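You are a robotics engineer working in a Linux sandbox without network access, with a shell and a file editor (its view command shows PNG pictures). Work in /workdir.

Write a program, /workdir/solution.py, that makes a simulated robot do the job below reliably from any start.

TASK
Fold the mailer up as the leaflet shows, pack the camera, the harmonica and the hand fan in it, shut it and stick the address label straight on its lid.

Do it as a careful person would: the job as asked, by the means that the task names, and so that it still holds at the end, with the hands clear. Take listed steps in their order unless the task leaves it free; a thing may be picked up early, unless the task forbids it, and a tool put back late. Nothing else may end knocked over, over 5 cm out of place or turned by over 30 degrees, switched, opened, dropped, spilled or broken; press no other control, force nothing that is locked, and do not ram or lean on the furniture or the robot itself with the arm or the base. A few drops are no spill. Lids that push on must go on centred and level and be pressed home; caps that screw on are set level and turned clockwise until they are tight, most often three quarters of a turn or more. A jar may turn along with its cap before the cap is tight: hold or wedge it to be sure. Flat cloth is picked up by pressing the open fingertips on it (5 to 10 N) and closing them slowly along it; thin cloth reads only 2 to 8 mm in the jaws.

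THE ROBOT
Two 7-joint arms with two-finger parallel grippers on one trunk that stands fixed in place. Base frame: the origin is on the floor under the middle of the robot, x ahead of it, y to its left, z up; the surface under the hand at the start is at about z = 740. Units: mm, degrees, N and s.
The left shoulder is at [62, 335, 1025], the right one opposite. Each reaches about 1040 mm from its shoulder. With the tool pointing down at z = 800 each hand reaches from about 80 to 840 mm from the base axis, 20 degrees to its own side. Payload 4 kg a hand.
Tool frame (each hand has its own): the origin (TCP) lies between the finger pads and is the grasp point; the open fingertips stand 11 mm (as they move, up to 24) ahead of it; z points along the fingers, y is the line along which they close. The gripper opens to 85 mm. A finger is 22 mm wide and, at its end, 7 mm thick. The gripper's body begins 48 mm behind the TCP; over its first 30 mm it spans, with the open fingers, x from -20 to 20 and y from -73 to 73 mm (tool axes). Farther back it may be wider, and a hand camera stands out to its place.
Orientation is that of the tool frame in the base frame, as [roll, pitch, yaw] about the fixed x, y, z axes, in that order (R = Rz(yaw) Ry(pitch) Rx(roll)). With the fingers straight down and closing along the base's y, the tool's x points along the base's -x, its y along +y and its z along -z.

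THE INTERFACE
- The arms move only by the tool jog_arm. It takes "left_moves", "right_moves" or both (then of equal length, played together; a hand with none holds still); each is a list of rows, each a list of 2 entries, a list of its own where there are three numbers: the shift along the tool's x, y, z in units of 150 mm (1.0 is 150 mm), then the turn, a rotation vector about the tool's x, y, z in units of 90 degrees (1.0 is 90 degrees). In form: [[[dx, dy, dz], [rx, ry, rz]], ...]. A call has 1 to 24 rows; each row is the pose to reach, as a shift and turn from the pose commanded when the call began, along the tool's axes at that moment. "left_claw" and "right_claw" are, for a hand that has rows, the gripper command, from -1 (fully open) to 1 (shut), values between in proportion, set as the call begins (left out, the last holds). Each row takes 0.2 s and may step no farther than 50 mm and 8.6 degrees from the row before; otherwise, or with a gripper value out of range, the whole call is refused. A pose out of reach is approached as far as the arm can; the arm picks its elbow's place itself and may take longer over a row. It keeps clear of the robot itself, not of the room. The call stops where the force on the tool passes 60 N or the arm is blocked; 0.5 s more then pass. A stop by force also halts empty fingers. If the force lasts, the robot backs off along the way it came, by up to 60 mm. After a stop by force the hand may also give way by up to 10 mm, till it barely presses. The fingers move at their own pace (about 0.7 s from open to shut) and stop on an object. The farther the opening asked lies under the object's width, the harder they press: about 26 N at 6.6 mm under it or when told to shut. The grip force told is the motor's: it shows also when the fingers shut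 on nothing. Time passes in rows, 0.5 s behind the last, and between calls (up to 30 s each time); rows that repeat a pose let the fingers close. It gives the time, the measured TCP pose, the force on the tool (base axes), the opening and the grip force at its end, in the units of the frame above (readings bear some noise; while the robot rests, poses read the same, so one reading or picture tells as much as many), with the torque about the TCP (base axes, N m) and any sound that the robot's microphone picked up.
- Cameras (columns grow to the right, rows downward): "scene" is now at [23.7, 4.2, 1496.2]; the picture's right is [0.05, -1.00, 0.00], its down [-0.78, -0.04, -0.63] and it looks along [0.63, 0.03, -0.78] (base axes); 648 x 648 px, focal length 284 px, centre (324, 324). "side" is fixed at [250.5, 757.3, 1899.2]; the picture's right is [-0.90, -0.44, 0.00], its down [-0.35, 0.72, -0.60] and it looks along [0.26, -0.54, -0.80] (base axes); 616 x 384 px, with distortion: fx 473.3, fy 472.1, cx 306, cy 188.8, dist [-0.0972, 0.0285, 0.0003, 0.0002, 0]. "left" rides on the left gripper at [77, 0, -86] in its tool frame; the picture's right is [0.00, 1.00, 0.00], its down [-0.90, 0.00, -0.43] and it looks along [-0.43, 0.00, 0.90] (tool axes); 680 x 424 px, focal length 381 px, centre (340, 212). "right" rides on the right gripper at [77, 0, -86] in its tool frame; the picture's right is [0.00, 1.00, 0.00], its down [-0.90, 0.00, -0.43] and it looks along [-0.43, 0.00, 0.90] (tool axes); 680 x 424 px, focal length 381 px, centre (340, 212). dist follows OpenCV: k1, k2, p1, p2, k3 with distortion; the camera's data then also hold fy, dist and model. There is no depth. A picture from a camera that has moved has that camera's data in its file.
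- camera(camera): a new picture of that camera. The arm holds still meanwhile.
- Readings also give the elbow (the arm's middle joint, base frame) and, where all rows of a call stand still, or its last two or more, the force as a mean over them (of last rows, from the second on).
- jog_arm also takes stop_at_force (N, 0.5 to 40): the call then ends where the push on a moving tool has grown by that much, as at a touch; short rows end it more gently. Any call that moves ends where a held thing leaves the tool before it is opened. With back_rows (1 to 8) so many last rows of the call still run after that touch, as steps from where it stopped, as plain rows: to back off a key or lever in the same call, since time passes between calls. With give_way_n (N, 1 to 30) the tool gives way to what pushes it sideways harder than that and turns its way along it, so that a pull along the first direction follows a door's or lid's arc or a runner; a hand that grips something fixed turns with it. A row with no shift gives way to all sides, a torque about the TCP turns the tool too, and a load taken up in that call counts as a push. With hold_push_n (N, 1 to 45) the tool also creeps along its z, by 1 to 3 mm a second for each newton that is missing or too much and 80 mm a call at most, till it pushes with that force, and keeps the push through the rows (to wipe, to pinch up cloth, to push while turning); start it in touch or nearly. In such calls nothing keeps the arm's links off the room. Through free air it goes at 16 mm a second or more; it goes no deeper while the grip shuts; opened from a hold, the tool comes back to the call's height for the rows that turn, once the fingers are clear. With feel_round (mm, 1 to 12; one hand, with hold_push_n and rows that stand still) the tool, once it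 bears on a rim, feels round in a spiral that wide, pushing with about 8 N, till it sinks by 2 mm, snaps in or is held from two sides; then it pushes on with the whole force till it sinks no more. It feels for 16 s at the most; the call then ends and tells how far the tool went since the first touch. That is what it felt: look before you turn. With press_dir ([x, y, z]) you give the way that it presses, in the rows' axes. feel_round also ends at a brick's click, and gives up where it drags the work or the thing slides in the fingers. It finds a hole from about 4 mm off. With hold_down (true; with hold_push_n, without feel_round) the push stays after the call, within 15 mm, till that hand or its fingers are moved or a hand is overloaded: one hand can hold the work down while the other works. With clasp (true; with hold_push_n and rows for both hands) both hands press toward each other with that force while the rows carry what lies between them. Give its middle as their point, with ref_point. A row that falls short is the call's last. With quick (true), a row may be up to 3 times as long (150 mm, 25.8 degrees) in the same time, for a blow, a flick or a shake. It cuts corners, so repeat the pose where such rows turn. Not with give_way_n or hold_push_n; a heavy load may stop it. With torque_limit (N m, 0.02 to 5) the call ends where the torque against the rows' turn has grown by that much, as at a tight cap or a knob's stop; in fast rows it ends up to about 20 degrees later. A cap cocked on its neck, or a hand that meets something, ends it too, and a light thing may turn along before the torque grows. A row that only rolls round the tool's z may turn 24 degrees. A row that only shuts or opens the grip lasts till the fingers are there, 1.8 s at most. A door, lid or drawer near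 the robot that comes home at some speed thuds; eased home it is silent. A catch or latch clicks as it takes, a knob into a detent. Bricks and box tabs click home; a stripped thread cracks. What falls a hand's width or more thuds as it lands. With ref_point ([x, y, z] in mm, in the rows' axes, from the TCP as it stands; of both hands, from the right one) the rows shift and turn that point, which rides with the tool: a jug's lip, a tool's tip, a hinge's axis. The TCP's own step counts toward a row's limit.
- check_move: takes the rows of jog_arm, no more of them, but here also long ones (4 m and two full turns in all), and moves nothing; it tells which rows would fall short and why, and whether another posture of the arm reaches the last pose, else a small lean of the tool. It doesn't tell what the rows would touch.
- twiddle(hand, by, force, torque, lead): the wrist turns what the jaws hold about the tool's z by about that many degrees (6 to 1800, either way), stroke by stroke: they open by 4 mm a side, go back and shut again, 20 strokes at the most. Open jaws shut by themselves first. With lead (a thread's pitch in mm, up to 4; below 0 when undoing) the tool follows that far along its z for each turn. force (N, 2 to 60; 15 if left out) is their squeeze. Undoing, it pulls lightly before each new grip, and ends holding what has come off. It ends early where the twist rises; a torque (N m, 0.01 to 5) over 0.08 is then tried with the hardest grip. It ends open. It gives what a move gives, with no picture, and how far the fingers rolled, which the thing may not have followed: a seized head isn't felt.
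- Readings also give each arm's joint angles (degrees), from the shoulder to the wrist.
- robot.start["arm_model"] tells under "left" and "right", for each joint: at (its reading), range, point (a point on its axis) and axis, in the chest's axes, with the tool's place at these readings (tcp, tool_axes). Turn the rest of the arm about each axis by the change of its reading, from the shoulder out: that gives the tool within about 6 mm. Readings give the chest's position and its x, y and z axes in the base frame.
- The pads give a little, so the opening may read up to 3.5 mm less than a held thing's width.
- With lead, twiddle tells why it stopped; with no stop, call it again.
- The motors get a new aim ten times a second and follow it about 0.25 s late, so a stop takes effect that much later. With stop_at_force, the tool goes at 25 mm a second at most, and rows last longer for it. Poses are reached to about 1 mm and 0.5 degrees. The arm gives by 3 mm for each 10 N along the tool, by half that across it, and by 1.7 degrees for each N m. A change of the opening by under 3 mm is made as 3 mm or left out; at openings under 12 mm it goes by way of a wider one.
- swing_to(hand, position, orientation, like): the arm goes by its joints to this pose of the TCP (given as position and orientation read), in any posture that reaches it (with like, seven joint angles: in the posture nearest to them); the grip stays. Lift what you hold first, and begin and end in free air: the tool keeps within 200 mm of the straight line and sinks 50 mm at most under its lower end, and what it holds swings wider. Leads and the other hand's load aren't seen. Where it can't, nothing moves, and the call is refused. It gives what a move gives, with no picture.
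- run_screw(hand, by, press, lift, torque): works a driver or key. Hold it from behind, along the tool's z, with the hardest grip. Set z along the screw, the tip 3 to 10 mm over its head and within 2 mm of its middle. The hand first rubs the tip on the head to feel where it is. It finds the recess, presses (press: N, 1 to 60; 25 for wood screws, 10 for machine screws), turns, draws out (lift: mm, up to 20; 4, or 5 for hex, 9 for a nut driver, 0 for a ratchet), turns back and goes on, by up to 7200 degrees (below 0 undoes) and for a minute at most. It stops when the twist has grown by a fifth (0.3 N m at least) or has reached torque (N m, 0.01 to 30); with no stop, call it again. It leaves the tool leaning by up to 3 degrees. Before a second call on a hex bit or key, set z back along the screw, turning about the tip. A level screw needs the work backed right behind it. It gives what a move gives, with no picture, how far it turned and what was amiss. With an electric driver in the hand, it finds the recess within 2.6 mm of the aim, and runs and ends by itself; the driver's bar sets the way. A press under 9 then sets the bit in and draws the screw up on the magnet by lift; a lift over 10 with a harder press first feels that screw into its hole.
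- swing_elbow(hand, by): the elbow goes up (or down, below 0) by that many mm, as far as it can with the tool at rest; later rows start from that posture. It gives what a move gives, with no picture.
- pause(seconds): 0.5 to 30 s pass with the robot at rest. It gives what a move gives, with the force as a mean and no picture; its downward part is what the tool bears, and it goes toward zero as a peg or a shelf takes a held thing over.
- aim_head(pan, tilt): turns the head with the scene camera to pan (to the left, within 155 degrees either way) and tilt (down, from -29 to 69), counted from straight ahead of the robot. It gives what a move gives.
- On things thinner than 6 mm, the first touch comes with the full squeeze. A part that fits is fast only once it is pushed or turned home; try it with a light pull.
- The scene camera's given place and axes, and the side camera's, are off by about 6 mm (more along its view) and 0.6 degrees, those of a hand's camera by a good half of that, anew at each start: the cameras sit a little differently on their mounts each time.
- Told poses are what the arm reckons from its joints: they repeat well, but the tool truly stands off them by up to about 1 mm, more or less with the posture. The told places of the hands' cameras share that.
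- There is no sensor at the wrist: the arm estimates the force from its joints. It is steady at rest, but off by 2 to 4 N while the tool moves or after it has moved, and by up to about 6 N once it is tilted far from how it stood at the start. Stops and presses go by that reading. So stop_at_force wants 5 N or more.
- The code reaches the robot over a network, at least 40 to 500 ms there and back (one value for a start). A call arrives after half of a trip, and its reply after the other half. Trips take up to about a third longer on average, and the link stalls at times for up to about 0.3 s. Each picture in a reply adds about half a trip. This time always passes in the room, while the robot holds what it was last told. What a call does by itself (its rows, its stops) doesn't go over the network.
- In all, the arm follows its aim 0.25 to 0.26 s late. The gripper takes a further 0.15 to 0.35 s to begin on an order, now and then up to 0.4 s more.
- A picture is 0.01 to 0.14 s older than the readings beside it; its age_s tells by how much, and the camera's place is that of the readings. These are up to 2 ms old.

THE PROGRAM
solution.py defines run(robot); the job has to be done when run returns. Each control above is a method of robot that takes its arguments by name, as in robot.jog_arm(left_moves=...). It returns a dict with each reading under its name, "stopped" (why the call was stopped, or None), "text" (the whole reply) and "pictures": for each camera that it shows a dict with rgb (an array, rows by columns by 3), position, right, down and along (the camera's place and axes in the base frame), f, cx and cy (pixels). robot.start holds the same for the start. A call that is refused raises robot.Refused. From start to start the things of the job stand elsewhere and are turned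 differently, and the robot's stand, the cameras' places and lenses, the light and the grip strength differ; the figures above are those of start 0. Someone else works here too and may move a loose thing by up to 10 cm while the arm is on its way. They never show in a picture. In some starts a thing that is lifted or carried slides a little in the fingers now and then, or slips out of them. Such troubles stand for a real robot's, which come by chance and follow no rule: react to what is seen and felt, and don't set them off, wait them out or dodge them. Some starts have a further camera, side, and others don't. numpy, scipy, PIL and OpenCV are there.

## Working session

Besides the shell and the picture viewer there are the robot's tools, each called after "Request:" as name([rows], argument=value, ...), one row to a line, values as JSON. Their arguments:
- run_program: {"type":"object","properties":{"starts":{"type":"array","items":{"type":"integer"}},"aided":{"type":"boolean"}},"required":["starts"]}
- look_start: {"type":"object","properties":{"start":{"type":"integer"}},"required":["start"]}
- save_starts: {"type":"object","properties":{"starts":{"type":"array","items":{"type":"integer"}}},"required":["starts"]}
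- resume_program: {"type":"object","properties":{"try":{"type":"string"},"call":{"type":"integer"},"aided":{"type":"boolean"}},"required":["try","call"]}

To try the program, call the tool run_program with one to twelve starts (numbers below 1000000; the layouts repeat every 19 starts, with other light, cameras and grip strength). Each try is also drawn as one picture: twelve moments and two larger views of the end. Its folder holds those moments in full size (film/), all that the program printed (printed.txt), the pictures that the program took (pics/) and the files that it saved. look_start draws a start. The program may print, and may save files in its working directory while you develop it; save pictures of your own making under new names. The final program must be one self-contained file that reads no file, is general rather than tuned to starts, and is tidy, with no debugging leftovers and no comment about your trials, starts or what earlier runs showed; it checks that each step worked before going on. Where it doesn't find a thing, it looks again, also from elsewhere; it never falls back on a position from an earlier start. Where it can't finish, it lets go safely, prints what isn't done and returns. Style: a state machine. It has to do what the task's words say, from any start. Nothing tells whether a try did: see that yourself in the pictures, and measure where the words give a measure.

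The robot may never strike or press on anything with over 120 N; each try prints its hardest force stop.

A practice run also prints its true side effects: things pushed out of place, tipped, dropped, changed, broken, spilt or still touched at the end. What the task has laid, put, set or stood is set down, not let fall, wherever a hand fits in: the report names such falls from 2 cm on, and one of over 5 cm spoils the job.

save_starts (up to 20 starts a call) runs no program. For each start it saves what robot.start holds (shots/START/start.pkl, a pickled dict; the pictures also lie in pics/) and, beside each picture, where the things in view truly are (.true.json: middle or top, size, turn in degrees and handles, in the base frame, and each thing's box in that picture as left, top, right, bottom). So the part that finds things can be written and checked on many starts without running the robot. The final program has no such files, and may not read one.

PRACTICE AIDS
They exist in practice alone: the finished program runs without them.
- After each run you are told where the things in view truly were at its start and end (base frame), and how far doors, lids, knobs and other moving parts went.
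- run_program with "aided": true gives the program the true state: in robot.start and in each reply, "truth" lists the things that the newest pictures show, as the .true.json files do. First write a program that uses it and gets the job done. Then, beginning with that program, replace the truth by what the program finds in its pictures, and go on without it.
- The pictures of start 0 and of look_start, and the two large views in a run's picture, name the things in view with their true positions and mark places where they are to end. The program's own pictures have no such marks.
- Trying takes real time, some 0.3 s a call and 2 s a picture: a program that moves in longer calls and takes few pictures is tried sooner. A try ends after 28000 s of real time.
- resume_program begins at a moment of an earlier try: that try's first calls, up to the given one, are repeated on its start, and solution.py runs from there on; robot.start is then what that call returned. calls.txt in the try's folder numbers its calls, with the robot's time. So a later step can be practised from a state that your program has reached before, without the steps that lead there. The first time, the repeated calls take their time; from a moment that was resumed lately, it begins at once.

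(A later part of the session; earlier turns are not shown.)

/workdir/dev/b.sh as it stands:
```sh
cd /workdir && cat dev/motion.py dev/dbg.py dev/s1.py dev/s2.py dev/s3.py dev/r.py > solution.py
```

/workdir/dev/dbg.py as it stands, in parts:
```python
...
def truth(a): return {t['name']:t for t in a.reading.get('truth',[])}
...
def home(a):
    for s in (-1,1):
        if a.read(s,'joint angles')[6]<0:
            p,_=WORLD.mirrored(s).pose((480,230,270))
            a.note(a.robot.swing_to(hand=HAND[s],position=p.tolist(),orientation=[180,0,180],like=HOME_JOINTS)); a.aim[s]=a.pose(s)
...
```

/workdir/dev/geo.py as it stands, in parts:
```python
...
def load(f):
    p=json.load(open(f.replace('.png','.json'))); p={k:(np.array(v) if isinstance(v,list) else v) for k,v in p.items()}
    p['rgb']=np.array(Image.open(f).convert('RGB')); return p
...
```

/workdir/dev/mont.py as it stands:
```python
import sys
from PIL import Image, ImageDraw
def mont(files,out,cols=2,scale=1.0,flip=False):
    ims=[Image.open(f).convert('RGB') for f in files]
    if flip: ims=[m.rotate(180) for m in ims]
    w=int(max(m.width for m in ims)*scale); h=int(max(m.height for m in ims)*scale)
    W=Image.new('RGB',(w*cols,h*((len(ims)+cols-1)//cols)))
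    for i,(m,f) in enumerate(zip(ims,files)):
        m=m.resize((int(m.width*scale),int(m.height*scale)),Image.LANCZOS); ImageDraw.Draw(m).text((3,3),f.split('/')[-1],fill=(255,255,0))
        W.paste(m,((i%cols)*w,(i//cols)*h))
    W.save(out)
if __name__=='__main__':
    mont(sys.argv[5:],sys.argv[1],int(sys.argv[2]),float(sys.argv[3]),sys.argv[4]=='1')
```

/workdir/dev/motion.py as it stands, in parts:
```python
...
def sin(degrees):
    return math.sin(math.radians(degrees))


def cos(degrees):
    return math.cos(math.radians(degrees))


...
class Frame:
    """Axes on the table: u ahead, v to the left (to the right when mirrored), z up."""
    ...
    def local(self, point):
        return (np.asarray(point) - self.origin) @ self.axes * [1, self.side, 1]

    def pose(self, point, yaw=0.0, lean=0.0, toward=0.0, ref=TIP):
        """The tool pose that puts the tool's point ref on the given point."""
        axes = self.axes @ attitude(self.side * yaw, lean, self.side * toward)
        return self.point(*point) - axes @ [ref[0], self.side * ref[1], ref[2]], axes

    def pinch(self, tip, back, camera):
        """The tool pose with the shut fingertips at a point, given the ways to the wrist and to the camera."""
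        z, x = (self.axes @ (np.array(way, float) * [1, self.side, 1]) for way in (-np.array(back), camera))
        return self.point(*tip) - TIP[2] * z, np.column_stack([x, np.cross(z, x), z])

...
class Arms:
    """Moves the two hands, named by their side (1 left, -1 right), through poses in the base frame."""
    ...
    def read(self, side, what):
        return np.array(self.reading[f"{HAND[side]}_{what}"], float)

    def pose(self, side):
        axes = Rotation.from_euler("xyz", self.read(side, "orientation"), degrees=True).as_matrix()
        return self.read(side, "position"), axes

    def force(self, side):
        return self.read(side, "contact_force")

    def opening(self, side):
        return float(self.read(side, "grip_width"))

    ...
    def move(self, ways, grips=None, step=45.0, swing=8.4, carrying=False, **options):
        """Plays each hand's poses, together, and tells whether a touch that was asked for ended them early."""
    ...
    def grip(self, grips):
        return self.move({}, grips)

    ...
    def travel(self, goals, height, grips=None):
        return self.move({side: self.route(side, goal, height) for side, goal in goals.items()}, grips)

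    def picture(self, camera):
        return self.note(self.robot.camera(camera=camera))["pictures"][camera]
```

View /workdir/v/m.png

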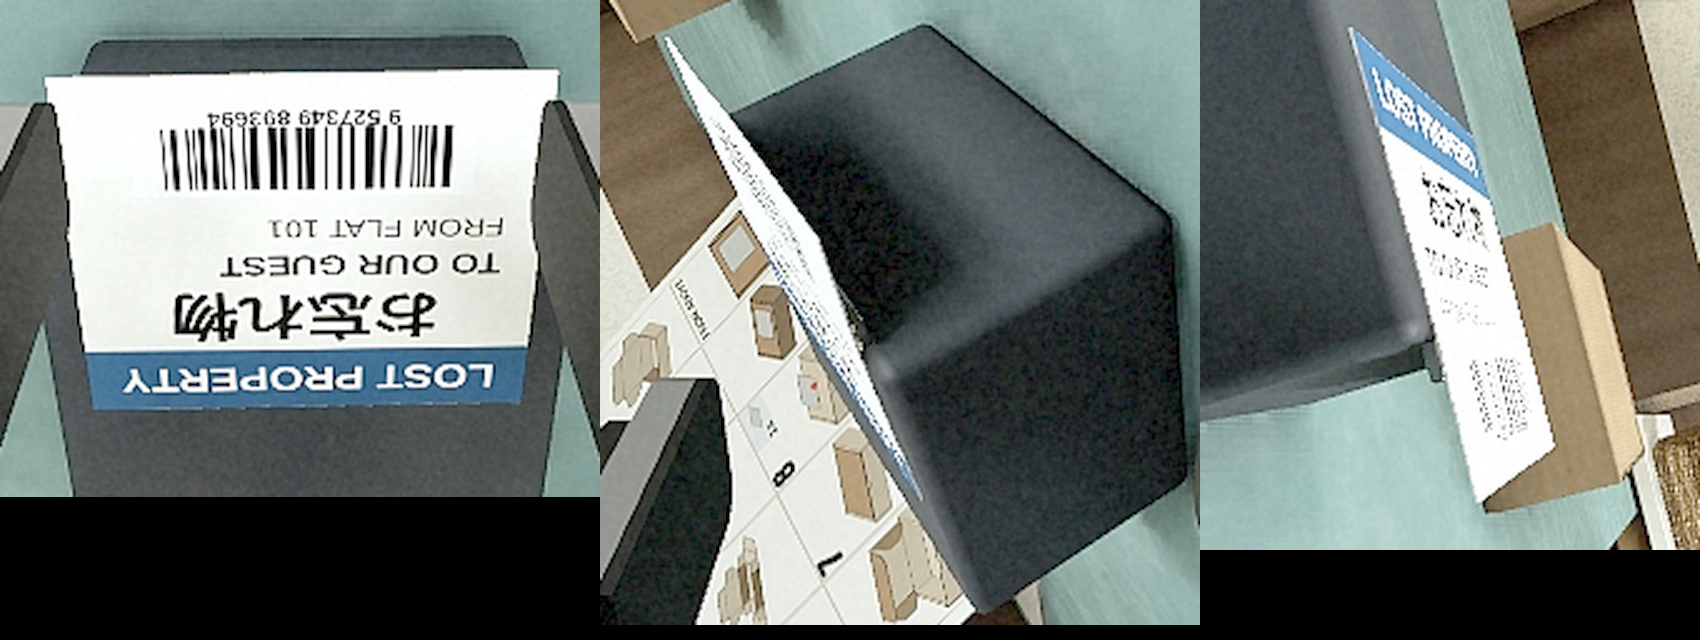

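```bash
cd /workdir; cat >> dev/s3.py <<'P'
def pinch_tab(F,point,slope,phi,back=0):
    t=np.array([-cos(slope),0,sin(slope)]); v=np.array([0,1.,0])
    b=-cos(phi)*t+sin(phi)*v
    return F.pinch(np.array(point)+back*b,b,sin(phi)*t+cos(phi)*v)
CAMERA_AT=np.array([77.,0,-86]); CAMERA_AXES=np.column_stack([[0,1,0],[-.9026,0,-.4305],[-.4305,0,.9026]])
def look_pose(target,along,right,dist):
    along=np.array(along)/np.linalg.norm(along); r=np.array(right,float); r-=along*(r@along); r/=np.linalg.norm(r)
    R=np.column_stack([r,np.cross(along,r),along])@CAMERA_AXES.T
    return np.array(target)-along*dist-R@CAMERA_AT,R
def lab(a,tag):
    T=truth(a); print(tag,[(T[n]['centre'],T[n]['yaw'],T[n]['tilt'],T[n]['foot_top_z']) for n in ('address label','label feeder') if n in T],a.force(1).round(),a.force(-1).round(),a.opening(1))
def peel(a,D,phi):
    g=lambda back=0:pinch_tab(D,(-34,5,79),10,phi,back)
    a.travel({1:g(50)},130,{1:26}); a.move({1:[g()]},step=12); a.picture('left'); lab(a,'at')
    a.grip({1:0}); lab(a,'shut')
    def at(s,b): return pinch_tab(D,(-12+s-(22+s)*cos(b),5,75+(22+s)*sin(b)),b,phi)
    a.move({1:[at(5,25),at(15,35),at(30,40)]},step=4); a.picture('scene'); lab(a,'half')
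    a.move({1:[at(45,40),at(60,40),at(80,40)]},step=4); a.picture('left'); lab(a,'off')
    a.move({1:[pinch_tab(D,(-20,5,190),30,phi)]},step=15); a.picture('left'); a.picture('scene'); lab(a,'up')
P
cat > dev/r.py <<'P'
def run(robot):
    a=Arms(robot); D=Frame(469,398,4)
    peel(a,D,120)
P
sh dev/b.sh; python3 dev/mock.py 480,46,3
```

```text
at [] [0. 0. 0.] [0. 0. 0.] 26.000000000000004
shut [] [0. 0. 0.] [0. 0. 0.] 0.0
half [] [0. 0. 0.] [0. 0. 0.] 0.0
off [] [0. 0. 0.] [0. 0. 0.] 0.0
up [] [0. 0. 0.] [0. 0. 0.] 0.0
t 12.000000000000002
```

Request:
resume_program(try="047_start18", call=287, aided=true)

```text
start 18: the program ran to its end; ended at 563 s after 11 calls; force stops 0; side effects: return label feed tipped; return label is still touched; picture: runs/049_start18/film.png
truly, at the start (base frame, mm): mailer middle [478.0, 45.0, 741.0], turned -92.0 degrees; camera middle [452.0, -350.0, 750.0], turned 123.0 degrees; mailer inside top [482.0, 45.0, 743.0], turned -92.0 degrees; harmonica middle [566.0, -276.0, 749.0], turned -61.0 degrees; hand fan middle [787.0, -295.0, 748.0], turned 117.0 degrees; address label middle [469.0, 398.0, 815.0], turned -85.0 degrees; mailer left wall top middle [485.0, 220.0, 741.0], turned to 0.0 degrees (shut 90.0, open 0.0); mailer left outer wall middle [484.0, 183.0, 741.0], turned to 0.0 degrees (shut 90.0, open 0.0); mailer left inner wall middle [487.0, 258.0, 741.0], turned to 0.0 degrees (shut 90.0, open 0.0); mailer right inner wall middle [470.0, -168.0, 741.0], turned to 0.0 degrees (shut 90.0, open 0.0); mailer left back ear middle [580.0, 170.0, 741.0], turned to 0.0 degrees (shut 90.0, open 0.0); mailer right wall top middle [471.0, -131.0, 741.0], turned to 0.0 degrees (shut 90.0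, open 0.0); mailer left front ear middle [386.0, 177.0, 741.0], turned to -0.0 degrees (shut 90.0, open 0.0); label feeder middle [507.0, 401.0, 777.0], turned -85.0 degrees; mailer right outer wall middle [473.0, -93.0, 741.0], turned to 0.0 degrees (shut 90.0, open 0.0); mailer back wall middle [577.0, 41.0, 741.0], turned to -0.0 degrees (shut 90.0, open 0.0)
truly, at the end (base frame, mm): address label middle [472.0, 399.0, 901.0], turned -85.0 degrees; label feeder middle [469.0, 401.0, 848.0], turned -85.0 degrees; mailer left wall top middle [470.0, 146.0, 811.0], turned to 86.0 degrees (shut 90.0, open 0.0); mailer left outer wall middle [469.0, 149.0, 776.0], turned to 89.6 degrees (shut 90.0, open 0.0); mailer left inner wall middle [470.0, 142.0, 777.0], turned to 93.4 degrees (shut 90.0, open 0.0); mailer left lid wing middle [470.0, 135.0, 784.0], turned to 95.0 degrees (shut 90.0, open 0.0); mailer lid middle [473.0, 46.0, 810.0], turned to 89.3 degrees (shut 90.0, open 0.0); mailer right wall top middle [477.0, -55.0, 811.0], turned to 90.2 degrees (shut 90.0, open 0.0); mailer tuck flap middle [412.0, 43.0, 779.0], turned to 90.4 degrees (shut 90.0, open 0.0); mailer front wall middle [409.0, 43.0, 776.0], turned to 89.2 degrees (shut 90.0, open 0.0); mailer back wall middle [536.0, 48.0, 776.0], turned to 91.1 degrees (shut 90.0, open 0.0); mailer right inner wall middle [476.0, -51.0, 776.0], turned to 89.2 degrees (shut 90.0, open 0.0)
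truly, parts that move: mailer left wall top turns from 90 (shut) to 0 (open) degrees: 0 at the start, 0 to 86 on the way, 86 at the end; mailer left outer wall turns from 90 (shut) to 0 (open) degrees: 0 at the start, 0 to 89.6 on the way, 89.6 at the end; mailer left inner wall turns from 90 (shut) to 0 (open) degrees: 0 at the start, 0 to 93.4 on the way, 93.4 at the end; mailer right inner wall turns from 90 (shut) to 0 (open) degrees: 0 at the start, 0 to 89.2 on the way, 89.2 at the end; mailer left back ear turns from 90 (shut) to 0 (open) degrees: 0 at the start, 0 to 89.6 on the way, 89.6 at the end; mailer right wall top turns from 90 (shut) to 0 (open) degrees: 0 at the start, 0 to 90.2 on the way, 90.2 at the end; mailer left front ear turns from 90 (shut) to 0 (open) degrees: -0 at the start, -0 to -0 on the way, -0 at the end; mailer right outer wall turns from 90 (shut) to 0 (open) degrees: 0 at the start, 0 to 89.6 on the way, 89.6 at the end
at [([469.0, 398.0, 815.0], -86.0, 0, [814.0, 816.0]), ([506.0, 401.0, 777.0], -86.0, 0, [740.0, 815.0])] [-3.  4. -1.] [-0.  1.  1.] 26.0
shut [([469.0, 398.0, 818.0], -86.0, 0, [815.0, 821.0]), ([506.0, 401.0, 777.0], -86.0, 0, [740.0, 815.0])] [-4.  3. -0.] [0. 1. 1.] 0.4
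half [([481.0, 399.0, 839.0], -85.0, 11, [823.0, 855.0]), ([508.0, 402.0, 788.0], -85.0, 11, [740.0, 835.0])] [  1.   2. -16.] [0. 1. 1.] 0.4
off [([488.0, 401.0, 859.0], -85.0, 33, [832.0, 886.0]), ([497.0, 402.0, 804.0], -85.0, 33, [740.0, 868.0])] [ -0.   3. -19.] [0. 1. 0.] 0.4
up [([472.0, 400.0, 901.0], -85.0, 49, [865.0, 936.0]), ([469.0, 402.0, 848.0], -85.0, 49, [776.0, 920.0])] [ -2.   3. -23.] [0. 1. 0.] 5.2
```

```bash
cd /workdir; python3 dev/mont.py v/m.png 2 .9 0 $(ls runs/049_start18/pics/*left.png | tail -3) $(ls runs/049_start18/pics/*scene.png | tail -1)
```

```text
(no output)
```

View /workdir/v/m.png

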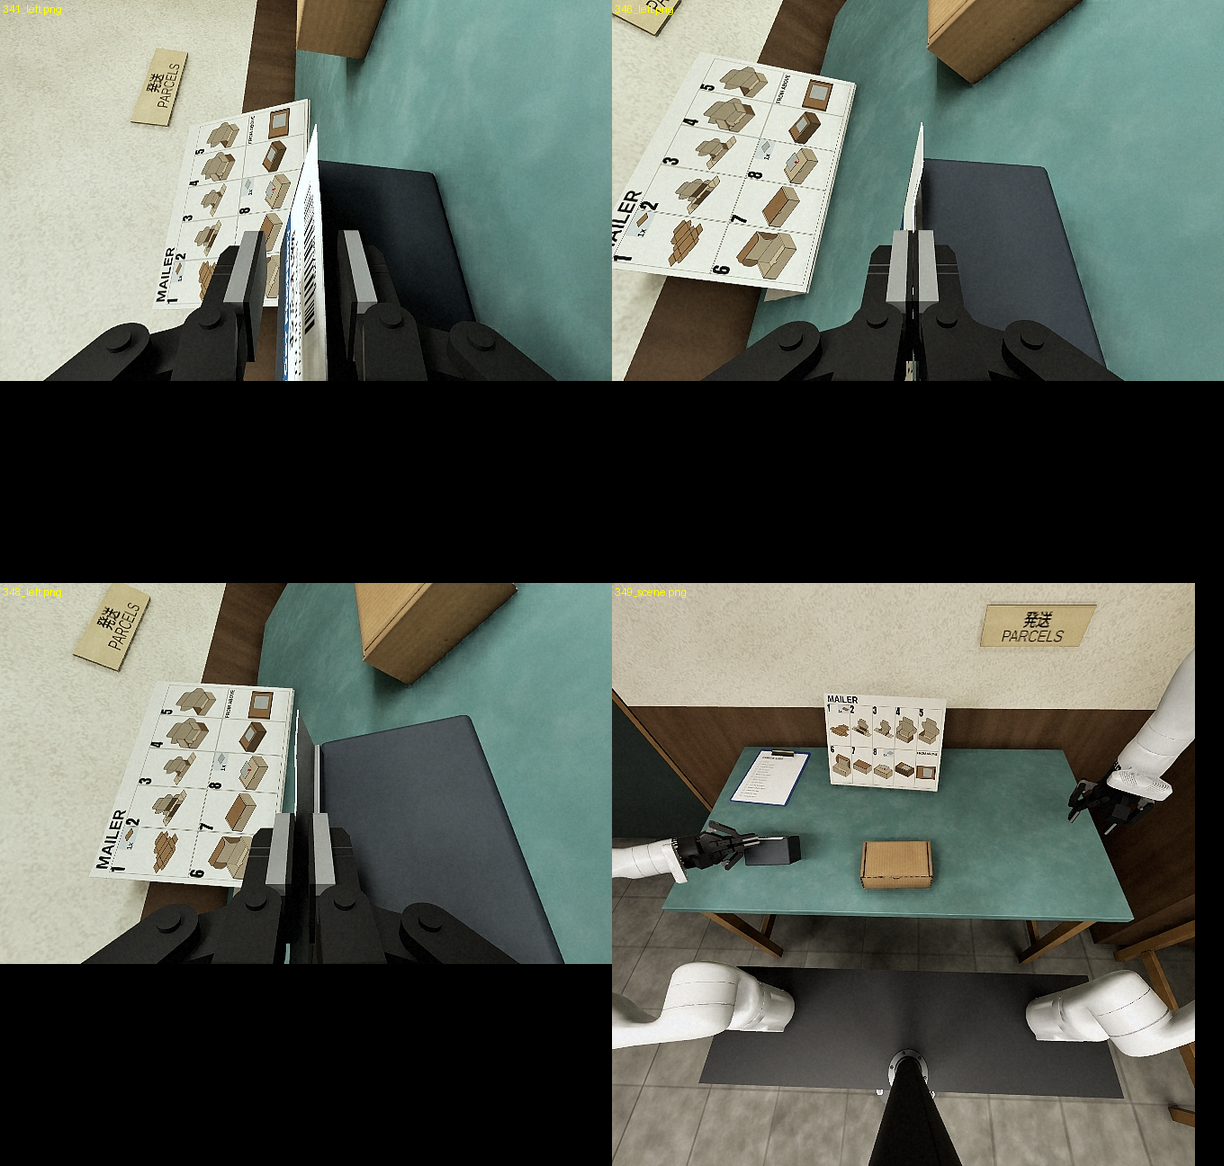

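```bash
cd /workdir; tail -12 runs/049_start18/calls.txt | tr '\n' ';'; cat > dev/r.py <<'P'
def run(robot):
    a=Arms(robot); D=Frame(469,398,4); phi=120
    g=lambda back=0:pinch_tab(D,(-34,5,79),10,phi,back)
    a.travel({1:g(50)},130,{1:26}); a.move({1:[g()]},step=12)
    a.grip({1:0}); lab(a,'shut')
    for d in (2,5,9,14,20):
        a.move({1:[pinch_tab(D,(-34-d,5,76),2,phi)]},step=2,swing=3); lab(a,d)
    a.picture('left')
P
sh dev/b.sh
```

```text
287 546.4 s jog_arm;288 550.3 s jog_arm;289 552.0 s jog_arm;290 552.1 s camera;291 553.7 s jog_arm;292 556.6 s jog_arm;293 556.8 s camera;294 559.6 s jog_arm;295 559.8 s camera;296 561.9 s jog_arm;297 562.1 s camera;298 562.3 s camera;
```

Request:
resume_program(try="047_start18", call=287, aided=true)

```text
start 18: the program ran to its end; ended at 560 s after 9 calls; force stops 0; side effects: return label is still touched; picture: runs/050_start18/film.png
truly, at the start (base frame, mm): mailer middle [478.0, 45.0, 741.0], turned -92.0 degrees; camera middle [452.0, -350.0, 750.0], turned 123.0 degrees; mailer inside top [482.0, 45.0, 743.0], turned -92.0 degrees; harmonica middle [566.0, -276.0, 749.0], turned -61.0 degrees; hand fan middle [787.0, -295.0, 748.0], turned 117.0 degrees; address label middle [469.0, 398.0, 815.0], turned -85.0 degrees; mailer left wall top middle [485.0, 220.0, 741.0], turned to 0.0 degrees (shut 90.0, open 0.0); mailer left outer wall middle [484.0, 183.0, 741.0], turned to 0.0 degrees (shut 90.0, open 0.0); mailer left inner wall middle [487.0, 258.0, 741.0], turned to 0.0 degrees (shut 90.0, open 0.0); mailer right inner wall middle [470.0, -168.0, 741.0], turned to 0.0 degrees (shut 90.0, open 0.0); mailer left back ear middle [580.0, 170.0, 741.0], turned to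 0.0 degrees (shut 90.0, open 0.0); mailer right wall top middle [471.0, -131.0, 741.0], turned to 0.0 degrees (shut 90.0, open 0.0); mailer left front ear middle [386.0, 177.0, 741.0], turned to -0.0 degrees (shut 90.0, open 0.0); label feeder middle [507.0, 401.0, 777.0], turned -85.0 degrees; mailer right outer wall middle [473.0, -93.0, 741.0], turned to 0.0 degrees (shut 90.0, open 0.0); mailer back wall middle [577.0, 41.0, 741.0], turned to -0.0 degrees (shut 90.0, open 0.0)
truly, at the end (base frame, mm): address label middle [454.0, 398.0, 816.0], turned -85.0 degrees; label feeder middle [492.0, 402.0, 777.0], turned -85.0 degrees; mailer left outer wall middle [469.0, 149.0, 776.0], turned to 89.6 degrees (shut 90.0, open 0.0); mailer left wall top middle [470.0, 146.0, 811.0], turned to 86.0 degrees (shut 90.0, open 0.0); mailer left inner wall middle [470.0, 142.0, 777.0], turned to 93.4 degrees (shut 90.0, open 0.0); mailer left lid wing middle [470.0, 135.0, 784.0], turned to 95.0 degrees (shut 90.0, open 0.0); mailer tuck flap middle [412.0, 43.0, 779.0], turned to 90.4 degrees (shut 90.0, open 0.0); mailer front wall middle [409.0, 43.0, 776.0], turned to 89.2 degrees (shut 90.0, open 0.0); mailer lid middle [473.0, 46.0, 810.0], turned to 89.3 degrees (shut 90.0, open 0.0); mailer right wall top middle [477.0, -55.0, 811.0], turned to 90.2 degrees (shut 90.0, open 0.0); mailer right inner wall middle [476.0, -51.0, 776.0], turned to 89.2 degrees (shut 90.0, open 0.0)
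truly, parts that move: mailer left wall top turns from 90 (shut) to 0 (open) degrees: 0 at the start, 0 to 86 on the way, 86 at the end; mailer left outer wall turns from 90 (shut) to 0 (open) degrees: 0 at the start, 0 to 89.6 on the way, 89.6 at the end; mailer left inner wall turns from 90 (shut) to 0 (open) degrees: 0 at the start, 0 to 93.4 on the way, 93.4 at the end; mailer right inner wall turns from 90 (shut) to 0 (open) degrees: 0 at the start, 0 to 89.2 on the way, 89.2 at the end; mailer left back ear turns from 90 (shut) to 0 (open) degrees: 0 at the start, 0 to 89.6 on the way, 89.6 at the end; mailer right wall top turns from 90 (shut) to 0 (open) degrees: 0 at the start, 0 to 90.2 on the way, 90.2 at the end; mailer left front ear turns from 90 (shut) to 0 (open) degrees: -0 at the start, -0 to -0 on the way, -0 at the end; mailer right outer wall turns from 90 (shut) to 0 (open) degrees: 0 at the start, 0 to 89.6 on the way, 89.6 at the end
shut [([469.0, 398.0, 818.0], -86.0, 0, [815.0, 821.0]), ([506.0, 401.0, 777.0], -86.0, 0, [740.0, 815.0])] [-2.  3. -1.] [-0.  1.  1.] 0.4
2 [([469.0, 398.0, 816.0], -86.0, 0, [815.0, 817.0]), ([506.0, 401.0, 777.0], -86.0, 0, [740.0, 815.0])] [ 4.  4. -1.] [0. 1. 1.] 0.4
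5 [([469.0, 398.0, 816.0], -86.0, 0, [815.0, 817.0]), ([506.0, 401.0, 777.0], -86.0, 0, [740.0, 815.0])] [10.  3. -0.] [0. 1. 1.] 0.4
9 [([464.0, 398.0, 816.0], -85.0, 0, [815.0, 817.0]), ([502.0, 401.0, 777.0], -85.0, 0, [740.0, 815.0])] [10.  3. -1.] [-0.  1.  1.] 0.4
14 [([460.0, 398.0, 816.0], -85.0, 0, [815.0, 817.0]), ([498.0, 402.0, 777.0], -85.0, 0, [740.0, 815.0])] [11.  3. -1.] [-0.  1.  1.] 0.4
20 [([454.0, 398.0, 816.0], -85.0, 0, [815.0, 817.0]), ([492.0, 402.0, 777.0], -85.0, 0, [740.0, 815.0])] [ 9.  2. -0.] [0. 1. 0.] 0.4
```

```bash
cd /workdir; python3 - <<'P'
import json,numpy as np
exec(open('dev/motion.py').read())
c=json.load(open('runs/048_start18/pics/339_left.json')); print(c)
D=Frame(469,398,4)
def g(px,py,z=815):
    r=np.array(c['along'])+np.array(c['right'])*(px-c['cx'])/c['f']+np.array(c['down'])*(py-c['cy'])/c['f']; p=np.array(c['position'])
    return D.local(p+r*(z-p[2])/r[2]).round(1)
for X,Y in ((46,77),(558,70),(68,236),(535,228),(96,410),(520,403)): print(g(215+X/2.5,225+Y/2.5))
print(g(215+100/2.5,225+41/2.5,740))
P
cat > dev/r.py <<'P'
def run(robot):
    a=Arms(robot); D=Frame(469,398,4); phi=120
    g=lambda back=0:pinch_tab(D,(-34,5,79),10,phi,back)
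    a.travel({1:g(50)},130,{1:26}); a.move({1:[g()]},step=12)
    a.grip({1:0}); lab(a,'shut')
    K=-7
    def at(s,b): return pinch_tab(D,(K+s-(K+34+s)*cos(b),5,75+(K+34+s)*sin(b)),b,phi)
    for s,b in ((0,25),(0,40),(0,55),(0,70),(0,85),(4,90),(8,90),(14,90),(20,90),(28,90),(36,90),(44,90),(52,90),(60,90),(70,90)):
        a.move({1:[at(s,b)]},step=3,swing=5); lab(a,(s,b))
        if s in (8,28,70): a.picture('left')
        if a.force(1)[2]<-14: break
    a.picture('left')
P
sh dev/b.sh;  python3 dev/mock.py 480,46,3 | grep '!!'
```

```text
{'position': [323.0, 387.2, 980.1], 'right': [-0.0714, 0.9975, 0.0063], 'down': [0.9014, 0.0618, 0.4286], 'along': [0.4272, 0.0363, -0.9034], 'f': 380.9, 'cx': 340.0, 'cy': 212.0, 'age_s': 0.044}
[-43.6 -53.4  75. ]
[-45.   50.4  75. ]
[ -2.4 -53.4  75. ]
[-4.3 49.9 75. ]
[ 52.2 -52.4  75. ]
[50.4 51.7 75. ]
[ -9.  -60.3   0. ]
```

Request:
resume_program(try="047_start18", call=287, aided=true)

```text
start 18: the program ran to its end; ended at 577 s after 23 calls; force stops 0; side effects: none; picture: runs/051_start18/film.png
truly, at the start (base frame, mm): mailer middle [478.0, 45.0, 741.0], turned -92.0 degrees; camera middle [452.0, -350.0, 750.0], turned 123.0 degrees; mailer inside top [482.0, 45.0, 743.0], turned -92.0 degrees; harmonica middle [566.0, -276.0, 749.0], turned -61.0 degrees; hand fan middle [787.0, -295.0, 748.0], turned 117.0 degrees; address label middle [469.0, 398.0, 815.0], turned -85.0 degrees; mailer left wall top middle [485.0, 220.0, 741.0], turned to 0.0 degrees (shut 90.0, open 0.0); mailer left outer wall middle [484.0, 183.0, 741.0], turned to 0.0 degrees (shut 90.0, open 0.0); mailer left inner wall middle [487.0, 258.0, 741.0], turned to 0.0 degrees (shut 90.0, open 0.0);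 mailer right inner wall middle [470.0, -168.0, 741.0], turned to 0.0 degrees (shut 90.0, open 0.0); mailer left back ear middle [580.0, 170.0, 741.0], turned to 0.0 degrees (shut 90.0, open 0.0); mailer right wall top middle [471.0, -131.0, 741.0], turned to 0.0 degrees (shut 90.0, open 0.0); mailer left front ear middle [386.0, 177.0, 741.0], turned to -0.0 degrees (shut 90.0, open 0.0); label feeder middle [507.0, 401.0, 777.0], turned -85.0 degrees; mailer right outer wall middle [473.0, -93.0, 741.0], turned to 0.0 degrees (shut 90.0, open 0.0); mailer back wall middle [577.0, 41.0, 741.0], turned to -0.0 degrees (shut 90.0, open 0.0)
truly, at the end (base frame, mm): address label middle [475.0, 401.0, 815.0], turned -88.0 degrees; label feeder middle [513.0, 403.0, 777.0], turned -88.0 degrees; mailer left wall top middle [470.0, 146.0, 811.0], turned to 86.0 degrees (shut 90.0, open 0.0); mailer left outer wall middle [469.0, 149.0, 776.0], turned to 89.6 degrees (shut 90.0, open 0.0); mailer left inner wall middle [470.0, 142.0, 777.0], turned to 93.4 degrees (shut 90.0, open 0.0); mailer left lid wing middle [470.0, 135.0, 784.0], turned to 95.0 degrees (shut 90.0, open 0.0); mailer lid middle [473.0, 46.0, 810.0], turned to 89.3 degrees (shut 90.0, open 0.0); mailer right wall top middle [477.0, -55.0, 811.0], turned to 90.2 degrees (shut 90.0, open 0.0); mailer back wall middle [536.0, 48.0, 776.0], turned to 91.1 degrees (shut 90.0, open 0.0); mailer tuck flap middle [412.0, 43.0, 779.0], turned to 90.4 degrees (shut 90.0, open 0.0); mailer right inner wall middle [476.0, -51.0, 776.0], turned to 89.2 degrees (shut 90.0, open 0.0); mailer front wall middle [409.0, 43.0, 776.0], turned to 89.2 degrees (shut 90.0, open 0.0)
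truly, parts that move: mailer left wall top turns from 90 (shut) to 0 (open) degrees: 0 at the start, 0 to 86 on the way, 86 at the end; mailer left outer wall turns from 90 (shut) to 0 (open) degrees: 0 at the start, 0 to 89.6 on the way, 89.6 at the end; mailer left inner wall turns from 90 (shut) to 0 (open) degrees: 0 at the start, 0 to 93.4 on the way, 93.4 at the end; mailer right inner wall turns from 90 (shut) to 0 (open) degrees: 0 at the start, 0 to 89.2 on the way, 89.2 at the end; mailer left back ear turns from 90 (shut) to 0 (open) degrees: 0 at the start, 0 to 89.6 on the way, 89.6 at the end; mailer right wall top turns from 90 (shut) to 0 (open) degrees: 0 at the start, 0 to 90.2 on the way, 90.2 at the end; mailer left front ear turns from 90 (shut) to 0 (open) degrees: -0 at the start, -0 to -0 on the way, -0 at the end; mailer right outer wall turns from 90 (shut) to 0 (open) degrees: 0 at the start, 0 to 89.6 on the way, 89.6 at the end
shut [([469.0, 398.0, 818.0], -86.0, 0, [815.0, 821.0]), ([506.0, 401.0, 777.0], -86.0, 0, [740.0, 815.0])] [-2.  3. -1.] [-0.  1.  1.] 0.4
(0, 25) [([470.0, 398.0, 822.0], -86.0, 0, [815.0, 829.0]), ([507.0, 401.0, 778.0], -86.0, 0, [740.0, 815.0])] [-5.  3. -9.] [0. 1. 1.] 0.4
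(0, 40) [([473.0, 398.0, 827.0], -86.0, 1, [816.0, 838.0]), ([507.0, 401.0, 779.0], -86.0, 1, [740.0, 817.0])] [ -7.   2. -10.] [-0.  1.  1.] 0.4
(0, 55) [([474.0, 398.0, 831.0], -86.0, 2, [817.0, 845.0]), ([508.0, 401.0, 780.0], -86.0, 2, [740.0, 819.0])] [-7.  4. -9.] [-0.  0.  1.] 0.4
(0, 70) [([475.0, 398.0, 833.0], -86.0, 2, [817.0, 849.0]), ([508.0, 401.0, 780.0], -86.0, 2, [740.0, 820.0])] [-10.   2.  -6.] [-1.  0.  1.] 0.4
(0, 85) [([474.0, 400.0, 833.0], -86.0, 2, [817.0, 849.0]), ([509.0, 402.0, 779.0], -86.0, 2, [740.0, 819.0])] [-12.   4.  -5.] [-0.  1.  2.] 0.4
(4, 90) [([478.0, 400.0, 834.0], -87.0, 2, [817.0, 851.0]), ([512.0, 402.0, 780.0], -87.0, 2, [740.0, 820.0])] [-14.   3.  -5.] [-0.  2.  1.] 0.8
(8, 90) [([481.0, 401.0, 836.0], -87.0, 4, [819.0, 854.0]), ([514.0, 402.0, 782.0], -87.0, 4, [740.0, 823.0])] [-14.   2.  -3.] [-0.  2.  1.] 0.8
(14, 90) [([484.0, 401.0, 839.0], -88.0, 6, [820.0, 857.0]), ([517.0, 403.0, 784.0], -88.0, 6, [740.0, 827.0])] [-13.   2.  -4.] [-0.  2.  1.] 1.5
(20, 90) [([485.0, 401.0, 839.0], -88.0, 7, [821.0, 857.0]), ([517.0, 403.0, 784.0], -88.0, 7, [740.0, 828.0])] [-10.   1.  -6.] [-0.  2.  1.] 2.0
(28, 90) [([475.0, 401.0, 815.0], -88.0, 0, [814.0, 816.0]), ([513.0, 403.0, 777.0], -88.0, 0, [740.0, 815.0])] [-3.  2. -1.] [-0.  2.  1.] 0.0
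(36, 90) [([475.0, 401.0, 815.0], -88.0, 0, [814.0, 816.0]), ([513.0, 403.0, 777.0], -88.0, 0, [740.0, 815.0])] [-3.  1.  0.] [-0.  2.  1.] 0.0
(44, 90) [([475.0, 401.0, 815.0], -88.0, 0, [814.0, 816.0]), ([513.0, 403.0, 777.0], -88.0, 0, [740.0, 815.0])] [-1.  1. -2.] [-0.  2.  1.] 0.0
(52, 90) [([475.0, 401.0, 815.0], -88.0, 0, [814.0, 816.0]), ([513.0, 403.0, 777.0], -88.0, 0, [740.0, 815.0])] [-2.  0. -2.] [-0.  2.  1.] 0.0
(60, 90) [([475.0, 401.0, 815.0], -88.0, 0, [814.0, 816.0]), ([513.0, 403.0, 777.0], -88.0, 0, [740.0, 815.0])] [-4.  1. -1.] [-0.  2.  1.] 0.0
(70, 90) [([475.0, 401.0, 815.0], -88.0, 0, [814.0, 816.0]), ([513.0, 403.0, 777.0], -88.0, 0, [740.0, 815.0])] [-4.  2. -3.] [-0.  2.  1.] 0.0
```

```bash
cd /workdir; ls runs/049_start18/film runs/051_start18/pics | tr '\n' ' '; python3 - <<'P'
from PIL import Image
import numpy as np,glob
d='runs/049_start18/pics/'; e=sorted(glob.glob('runs/051_start18/pics/*left.png'))[-4]
ims=[Image.open(d+'346_left.png').crop((290,120,420,330)),Image.open(d+'348_left.png').crop((280,120,410,330)),Image.open(d+'349_scene.png').crop((120,255,220,325)).resize((200,140),Image.LANCZOS),Image.open(e).crop((280,60,520,330)).resize((180,202))]
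W=Image.new('RGB',(1920,630)); x=0
for m in ims:
    m=m.convert('RGB').resize((int(m.width*3),int(m.height*3)),Image.LANCZOS); m=Image.fromarray((255*(np.array(m)/255.)**.7).astype(np.uint8)); W.paste(m,(x,0)); x+=m.width
W.save('v/m.png')
P
```

```text
runs/049_start18/film: 00_543s.png 01_543s.png 02_557s.png 03_557s.png 04_557s.png 05_557s.png 06_562s.png 07_562s.png 08_562s.png 09_562s.png 10_563s.png 11_563s.png  runs/051_start18/pics: 349_left.json 349_left.png 354_left.json 354_left.png 361_left.json 361_left.png 362_left.json 362_left.png 
```

View /workdir/v/m.png

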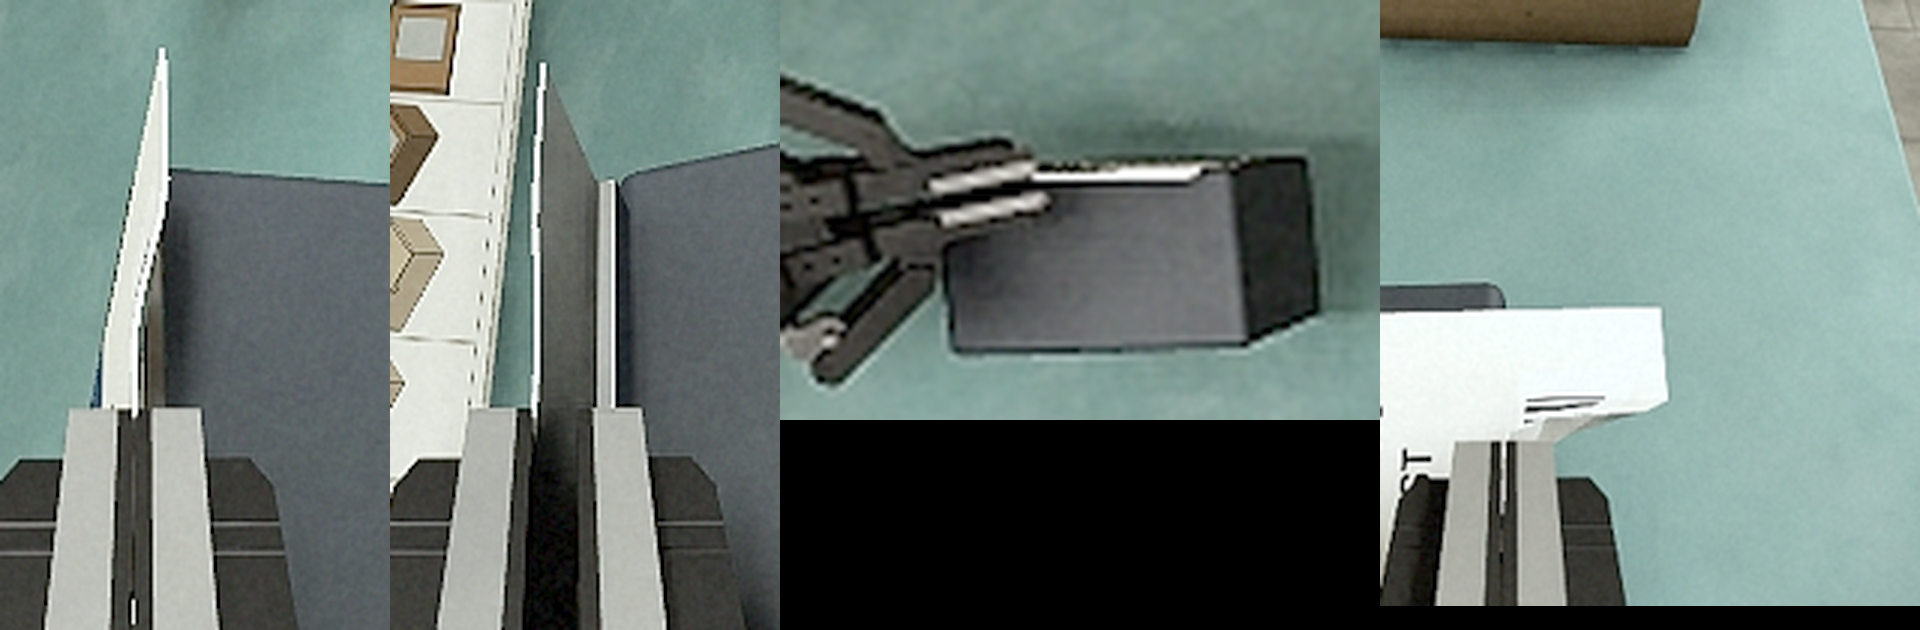

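```bash
cd /workdir; cat > dev/r.py <<'P'
def run(robot):
    a=Arms(robot); home(a); D=Frame(469,398,5); phi=120
    g=lambda back=0:pinch_tab(D,(-35,5,76),4,phi,back)
    a.travel({1:g(50)},130,{1:22}); a.move({1:[g()]},step=12)
    a.grip({1:0}); lab(a,'shut'); print(a.reading['text'][-300:])
    K=-15
    def at(s,b): return pinch_tab(D,(K+s-(K+35+s)*cos(b),5,75+(K+35+s)*sin(b)),b,phi)
    for s,b in ((0,25),(0,50),(2,60),(5,60),(9,60),(14,60),(20,60),(28,60),(36,60),(44,60),(52,60),(60,60),(70,60)):
        a.move({1:[at(s,b)]},step=3,swing=5); lab(a,(s,b))
        if s in (14,70): a.picture('left')
        if a.force(1)[2]<-14: break
    a.picture('left')
P
sh dev/b.sh;  python3 dev/mock.py 480,46,3 | grep '!!'
```

```text
(no output)
```

Request:
run_program(starts=[18], aided=true)

```text
start 18: the program ran to its end; ended at 24 s after 17 calls; force stops 0; side effects: none; picture: runs/052_start18/film.png
truly, at the start (base frame, mm): mailer middle [478.0, 45.0, 741.0], turned -92.0 degrees; camera middle [452.0, -350.0, 750.0], turned 123.0 degrees; mailer inside top [482.0, 45.0, 743.0], turned -92.0 degrees; harmonica middle [566.0, -276.0, 749.0], turned -61.0 degrees; hand fan middle [787.0, -295.0, 748.0], turned 117.0 degrees; address label middle [469.0, 398.0, 815.0], turned -85.0 degrees; mailer left wall top middle [485.0, 220.0, 741.0], turned to 0.0 degrees (shut 90.0, open 0.0); mailer left outer wall middle [484.0, 183.0, 741.0], turned to 0.0 degrees (shut 90.0, open 0.0); mailer left inner wall middle [487.0, 258.0, 741.0], turned to 0.0 degrees (shut 90.0, open 0.0); mailer right inner wall middle [470.0, -168.0, 741.0], turned to 0.0 degrees (shut 90.0, open 0.0); mailer left back ear middle [580.0, 170.0, 741.0],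 turned to 0.0 degrees (shut 90.0, open 0.0); mailer right wall top middle [471.0, -131.0, 741.0], turned to 0.0 degrees (shut 90.0, open 0.0); mailer left front ear middle [386.0, 177.0, 741.0], turned to -0.0 degrees (shut 90.0, open 0.0); label feeder middle [507.0, 401.0, 777.0], turned -85.0 degrees; mailer right outer wall middle [473.0, -93.0, 741.0], turned to 0.0 degrees (shut 90.0, open 0.0); mailer back wall middle [577.0, 41.0, 741.0], turned to -0.0 degrees (shut 90.0, open 0.0)
truly, at the end (base frame, mm): mailer middle [478.0, 45.0, 741.0], turned -92.0 degrees; camera middle [452.0, -350.0, 750.0], turned 123.0 degrees; mailer inside top [482.0, 45.0, 743.0], turned -92.0 degrees; harmonica middle [566.0, -276.0, 749.0], turned -61.0 degrees; hand fan middle [787.0, -295.0, 748.0], turned 117.0 degrees; address label middle [469.0, 398.0, 815.0], turned -85.0 degrees; label feeder middle [507.0, 401.0, 777.0], turned -85.0 degrees; mailer left inner wall middle [487.0, 258.0, 741.0], turned to 0.0 degrees (shut 90.0, open 0.0); mailer left wall top middle [485.0, 220.0, 741.0], turned to 0.0 degrees (shut 90.0, open 0.0); mailer left outer wall middle [484.0, 183.0, 741.0], turned to 0.0 degrees (shut 90.0, open 0.0); mailer left front ear middle [386.0, 177.0, 741.0], turned to -0.0 degrees (shut 90.0, open 0.0); mailer right inner wall middle [470.0, -168.0, 741.0], turned to 0.0 degrees (shut 90.0, open 0.0); mailer right wall top middle [471.0, -131.0, 741.0], turned to 0.0 degrees (shut 90.0, open 0.0); mailer left back ear middle [580.0, 170.0, 741.0], turned to 0.0 degrees (shut 90.0, open 0.0); mailer right outer wall middle [473.0, -93.0, 741.0], turned to 0.0 degrees (shut 90.0, open 0.0); mailer right back ear middle [570.0, -88.0, 741.0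], turned to 0.0 degrees (shut 90.0, open 0.0)
truly, parts that move: mailer left wall top turns from 90 (shut) to 0 (open) degrees: 0 at the start, 0 to 0 on the way, 0 at the end; mailer left outer wall turns from 90 (shut) to 0 (open) degrees: 0 at the start, 0 to 0 on the way, 0 at the end; mailer left inner wall turns from 90 (shut) to 0 (open) degrees: 0 at the start, 0 to 0 on the way, 0 at the end; mailer right inner wall turns from 90 (shut) to 0 (open) degrees: 0 at the start, 0 to 0 on the way, 0 at the end; mailer left back ear turns from 90 (shut) to 0 (open) degrees: 0 at the start, 0 to 0 on the way, 0 at the end; mailer right wall top turns from 90 (shut) to 0 (open) degrees: 0 at the start, 0 to 0 on the way, 0 at the end; mailer left front ear turns from 90 (shut) to 0 (open) degrees: -0 at the start, -0 to -0 on the way, -0 at the end; mailer right outer wall turns from 90 (shut) to 0 (open) degrees: 0 at the start, 0 to 0 on the way, 0 at the end
shut [([469.0, 398.0, 816.0], -85.0, 0, [814.0, 818.0]), ([507.0, 401.0, 777.0], -85.0, 0, [740.0, 815.0])] [-2.  3.  1.] [-1. -1.  1.] 0.4
e: 0.1
right_joint angles: [-34.3, 36.7, -77.7, 87.0, 35.9, 85.0, 135.9]
right_elbow: [258.0, -478.0, 1366.1]
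left joints allow a turn about the tool's z of: [0.0, -360.0]
chest position: [-0.1, -0.1, 1024.7]
chest axes: [[1.0, 0.0, 0.0], [0.0, 1.0, 0.0], [0.0, 0.0, 1.0]]
head pan, tilt: [1.9, 59.1]
(0, 25) [([470.0, 398.0, 821.0], -85.0, 0, [814.0, 828.0]), ([507.0, 401.0, 777.0], -85.0, 0, [740.0, 815.0])] [-5.  3.  1.] [-1. -1.  1.] 0.4
(0, 50) [([471.0, 398.0, 827.0], -85.0, 0, [814.0, 839.0]), ([507.0, 401.0, 777.0], -85.0, 0, [740.0, 815.0])] [-5.  2.  2.] [-1. -1.  1.] 0.4
(2, 60) [([471.0, 398.0, 828.0], -85.0, 0, [814.0, 842.0]), ([507.0, 401.0, 777.0], -85.0, 0, [740.0, 815.0])] [-6.  3. -5.] [-1. -1.  1.] 0.4
(5, 60) [([472.0, 398.0, 828.0], -85.0, 0, [815.0, 842.0]), ([507.0, 401.0, 778.0], -85.0, 0, [740.0, 815.0])] [-10.   3.  -8.] [-1. -1.  1.] 0.4
(9, 60) [([474.0, 398.0, 831.0], -85.0, 2, [816.0, 845.0]), ([508.0, 401.0, 779.0], -85.0, 2, [740.0, 818.0])] [-11.   3.  -8.] [-1. -1.  1.] 0.4
(14, 60) [([476.0, 398.0, 834.0], -85.0, 4, [818.0, 849.0]), ([509.0, 401.0, 781.0], -85.0, 4, [740.0, 822.0])] [-10.   0.  -7.] [-1. -1.  1.] 0.4
(20, 60) [([480.0, 399.0, 837.0], -85.0, 6, [820.0, 853.0]), ([511.0, 401.0, 784.0], -85.0, 6, [740.0, 827.0])] [-9.  3. -6.] [-1. -1.  1.] 0.4
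(28, 60) [([485.0, 399.0, 841.0], -85.0, 9, [822.0, 859.0]), ([514.0, 402.0, 787.0], -85.0, 9, [740.0, 833.0])] [-8.  2. -6.] [-1. -1.  1.] 0.4
(36, 60) [([490.0, 399.0, 845.0], -85.0, 13, [825.0, 865.0]), ([516.0, 402.0, 789.0], -85.0, 13, [740.0, 839.0])] [-6.  1. -8.] [-1. -1.  1.] 0.4
(44, 60) [([496.0, 400.0, 848.0], -85.0, 16, [826.0, 870.0]), ([519.0, 402.0, 792.0], -85.0, 16, [740.0, 844.0])] [-6.  2. -9.] [-1. -1.  1.] 0.8
(52, 60) [([501.0, 400.0, 851.0], -85.0, 19, [828.0, 875.0]), ([522.0, 402.0, 795.0], -85.0, 19, [740.0, 849.0])] [ -5.   2. -10.] [-1. -1.  1.] 0.8
(60, 60) [([496.0, 400.0, 851.0], -85.0, 17, [827.0, 875.0]), ([520.0, 402.0, 793.0], -85.0, 17, [740.0, 846.0])] [ -2.   2. -15.] [-1. -1.  1.] 0.0
```

```bash
cd /workdir; cat > dev/r.py <<'P'
def run(robot):
    a=Arms(robot); home(a); D=Frame(469,398,5); phi=120
    g=lambda back=0:pinch_tab(D,(-33,5,76),4,phi,back)
    a.travel({1:g(50)},130,{1:22}); a.move({1:[g()]},step=12)
    a.grip({1:0}); lab(a,'shut')
    hold=lambda z:D.pose((68,-25,z),-20,50,-115)
    a.travel({-1:hold(100)},130,{-1:0}); a.move({-1:[hold(80),hold(62)]},step=4); lab(a,'held')
    K=-15
    def at(s,b): return pinch_tab(D,(K-(K+33+s)*cos(b),5,75+(K+33+s)*sin(b)),b,phi)
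    for s,b in ((0,40),(0,70),(2,70),(4,70),(6,70),(8,70),(10,70),(13,70),(16,70),(20,70),(25,70),(30,70),(40,70)):
        a.move({1:[at(s,b)]},step=3,swing=5); lab(a,(s,b))
        if s in (13,): a.picture('left')
    a.picture('left'); a.picture('right')
P
sh dev/b.sh;  python3 dev/mock.py 480,46,3 | grep '!!'
```

```text
   !! {'right wrist straight': 6}
```

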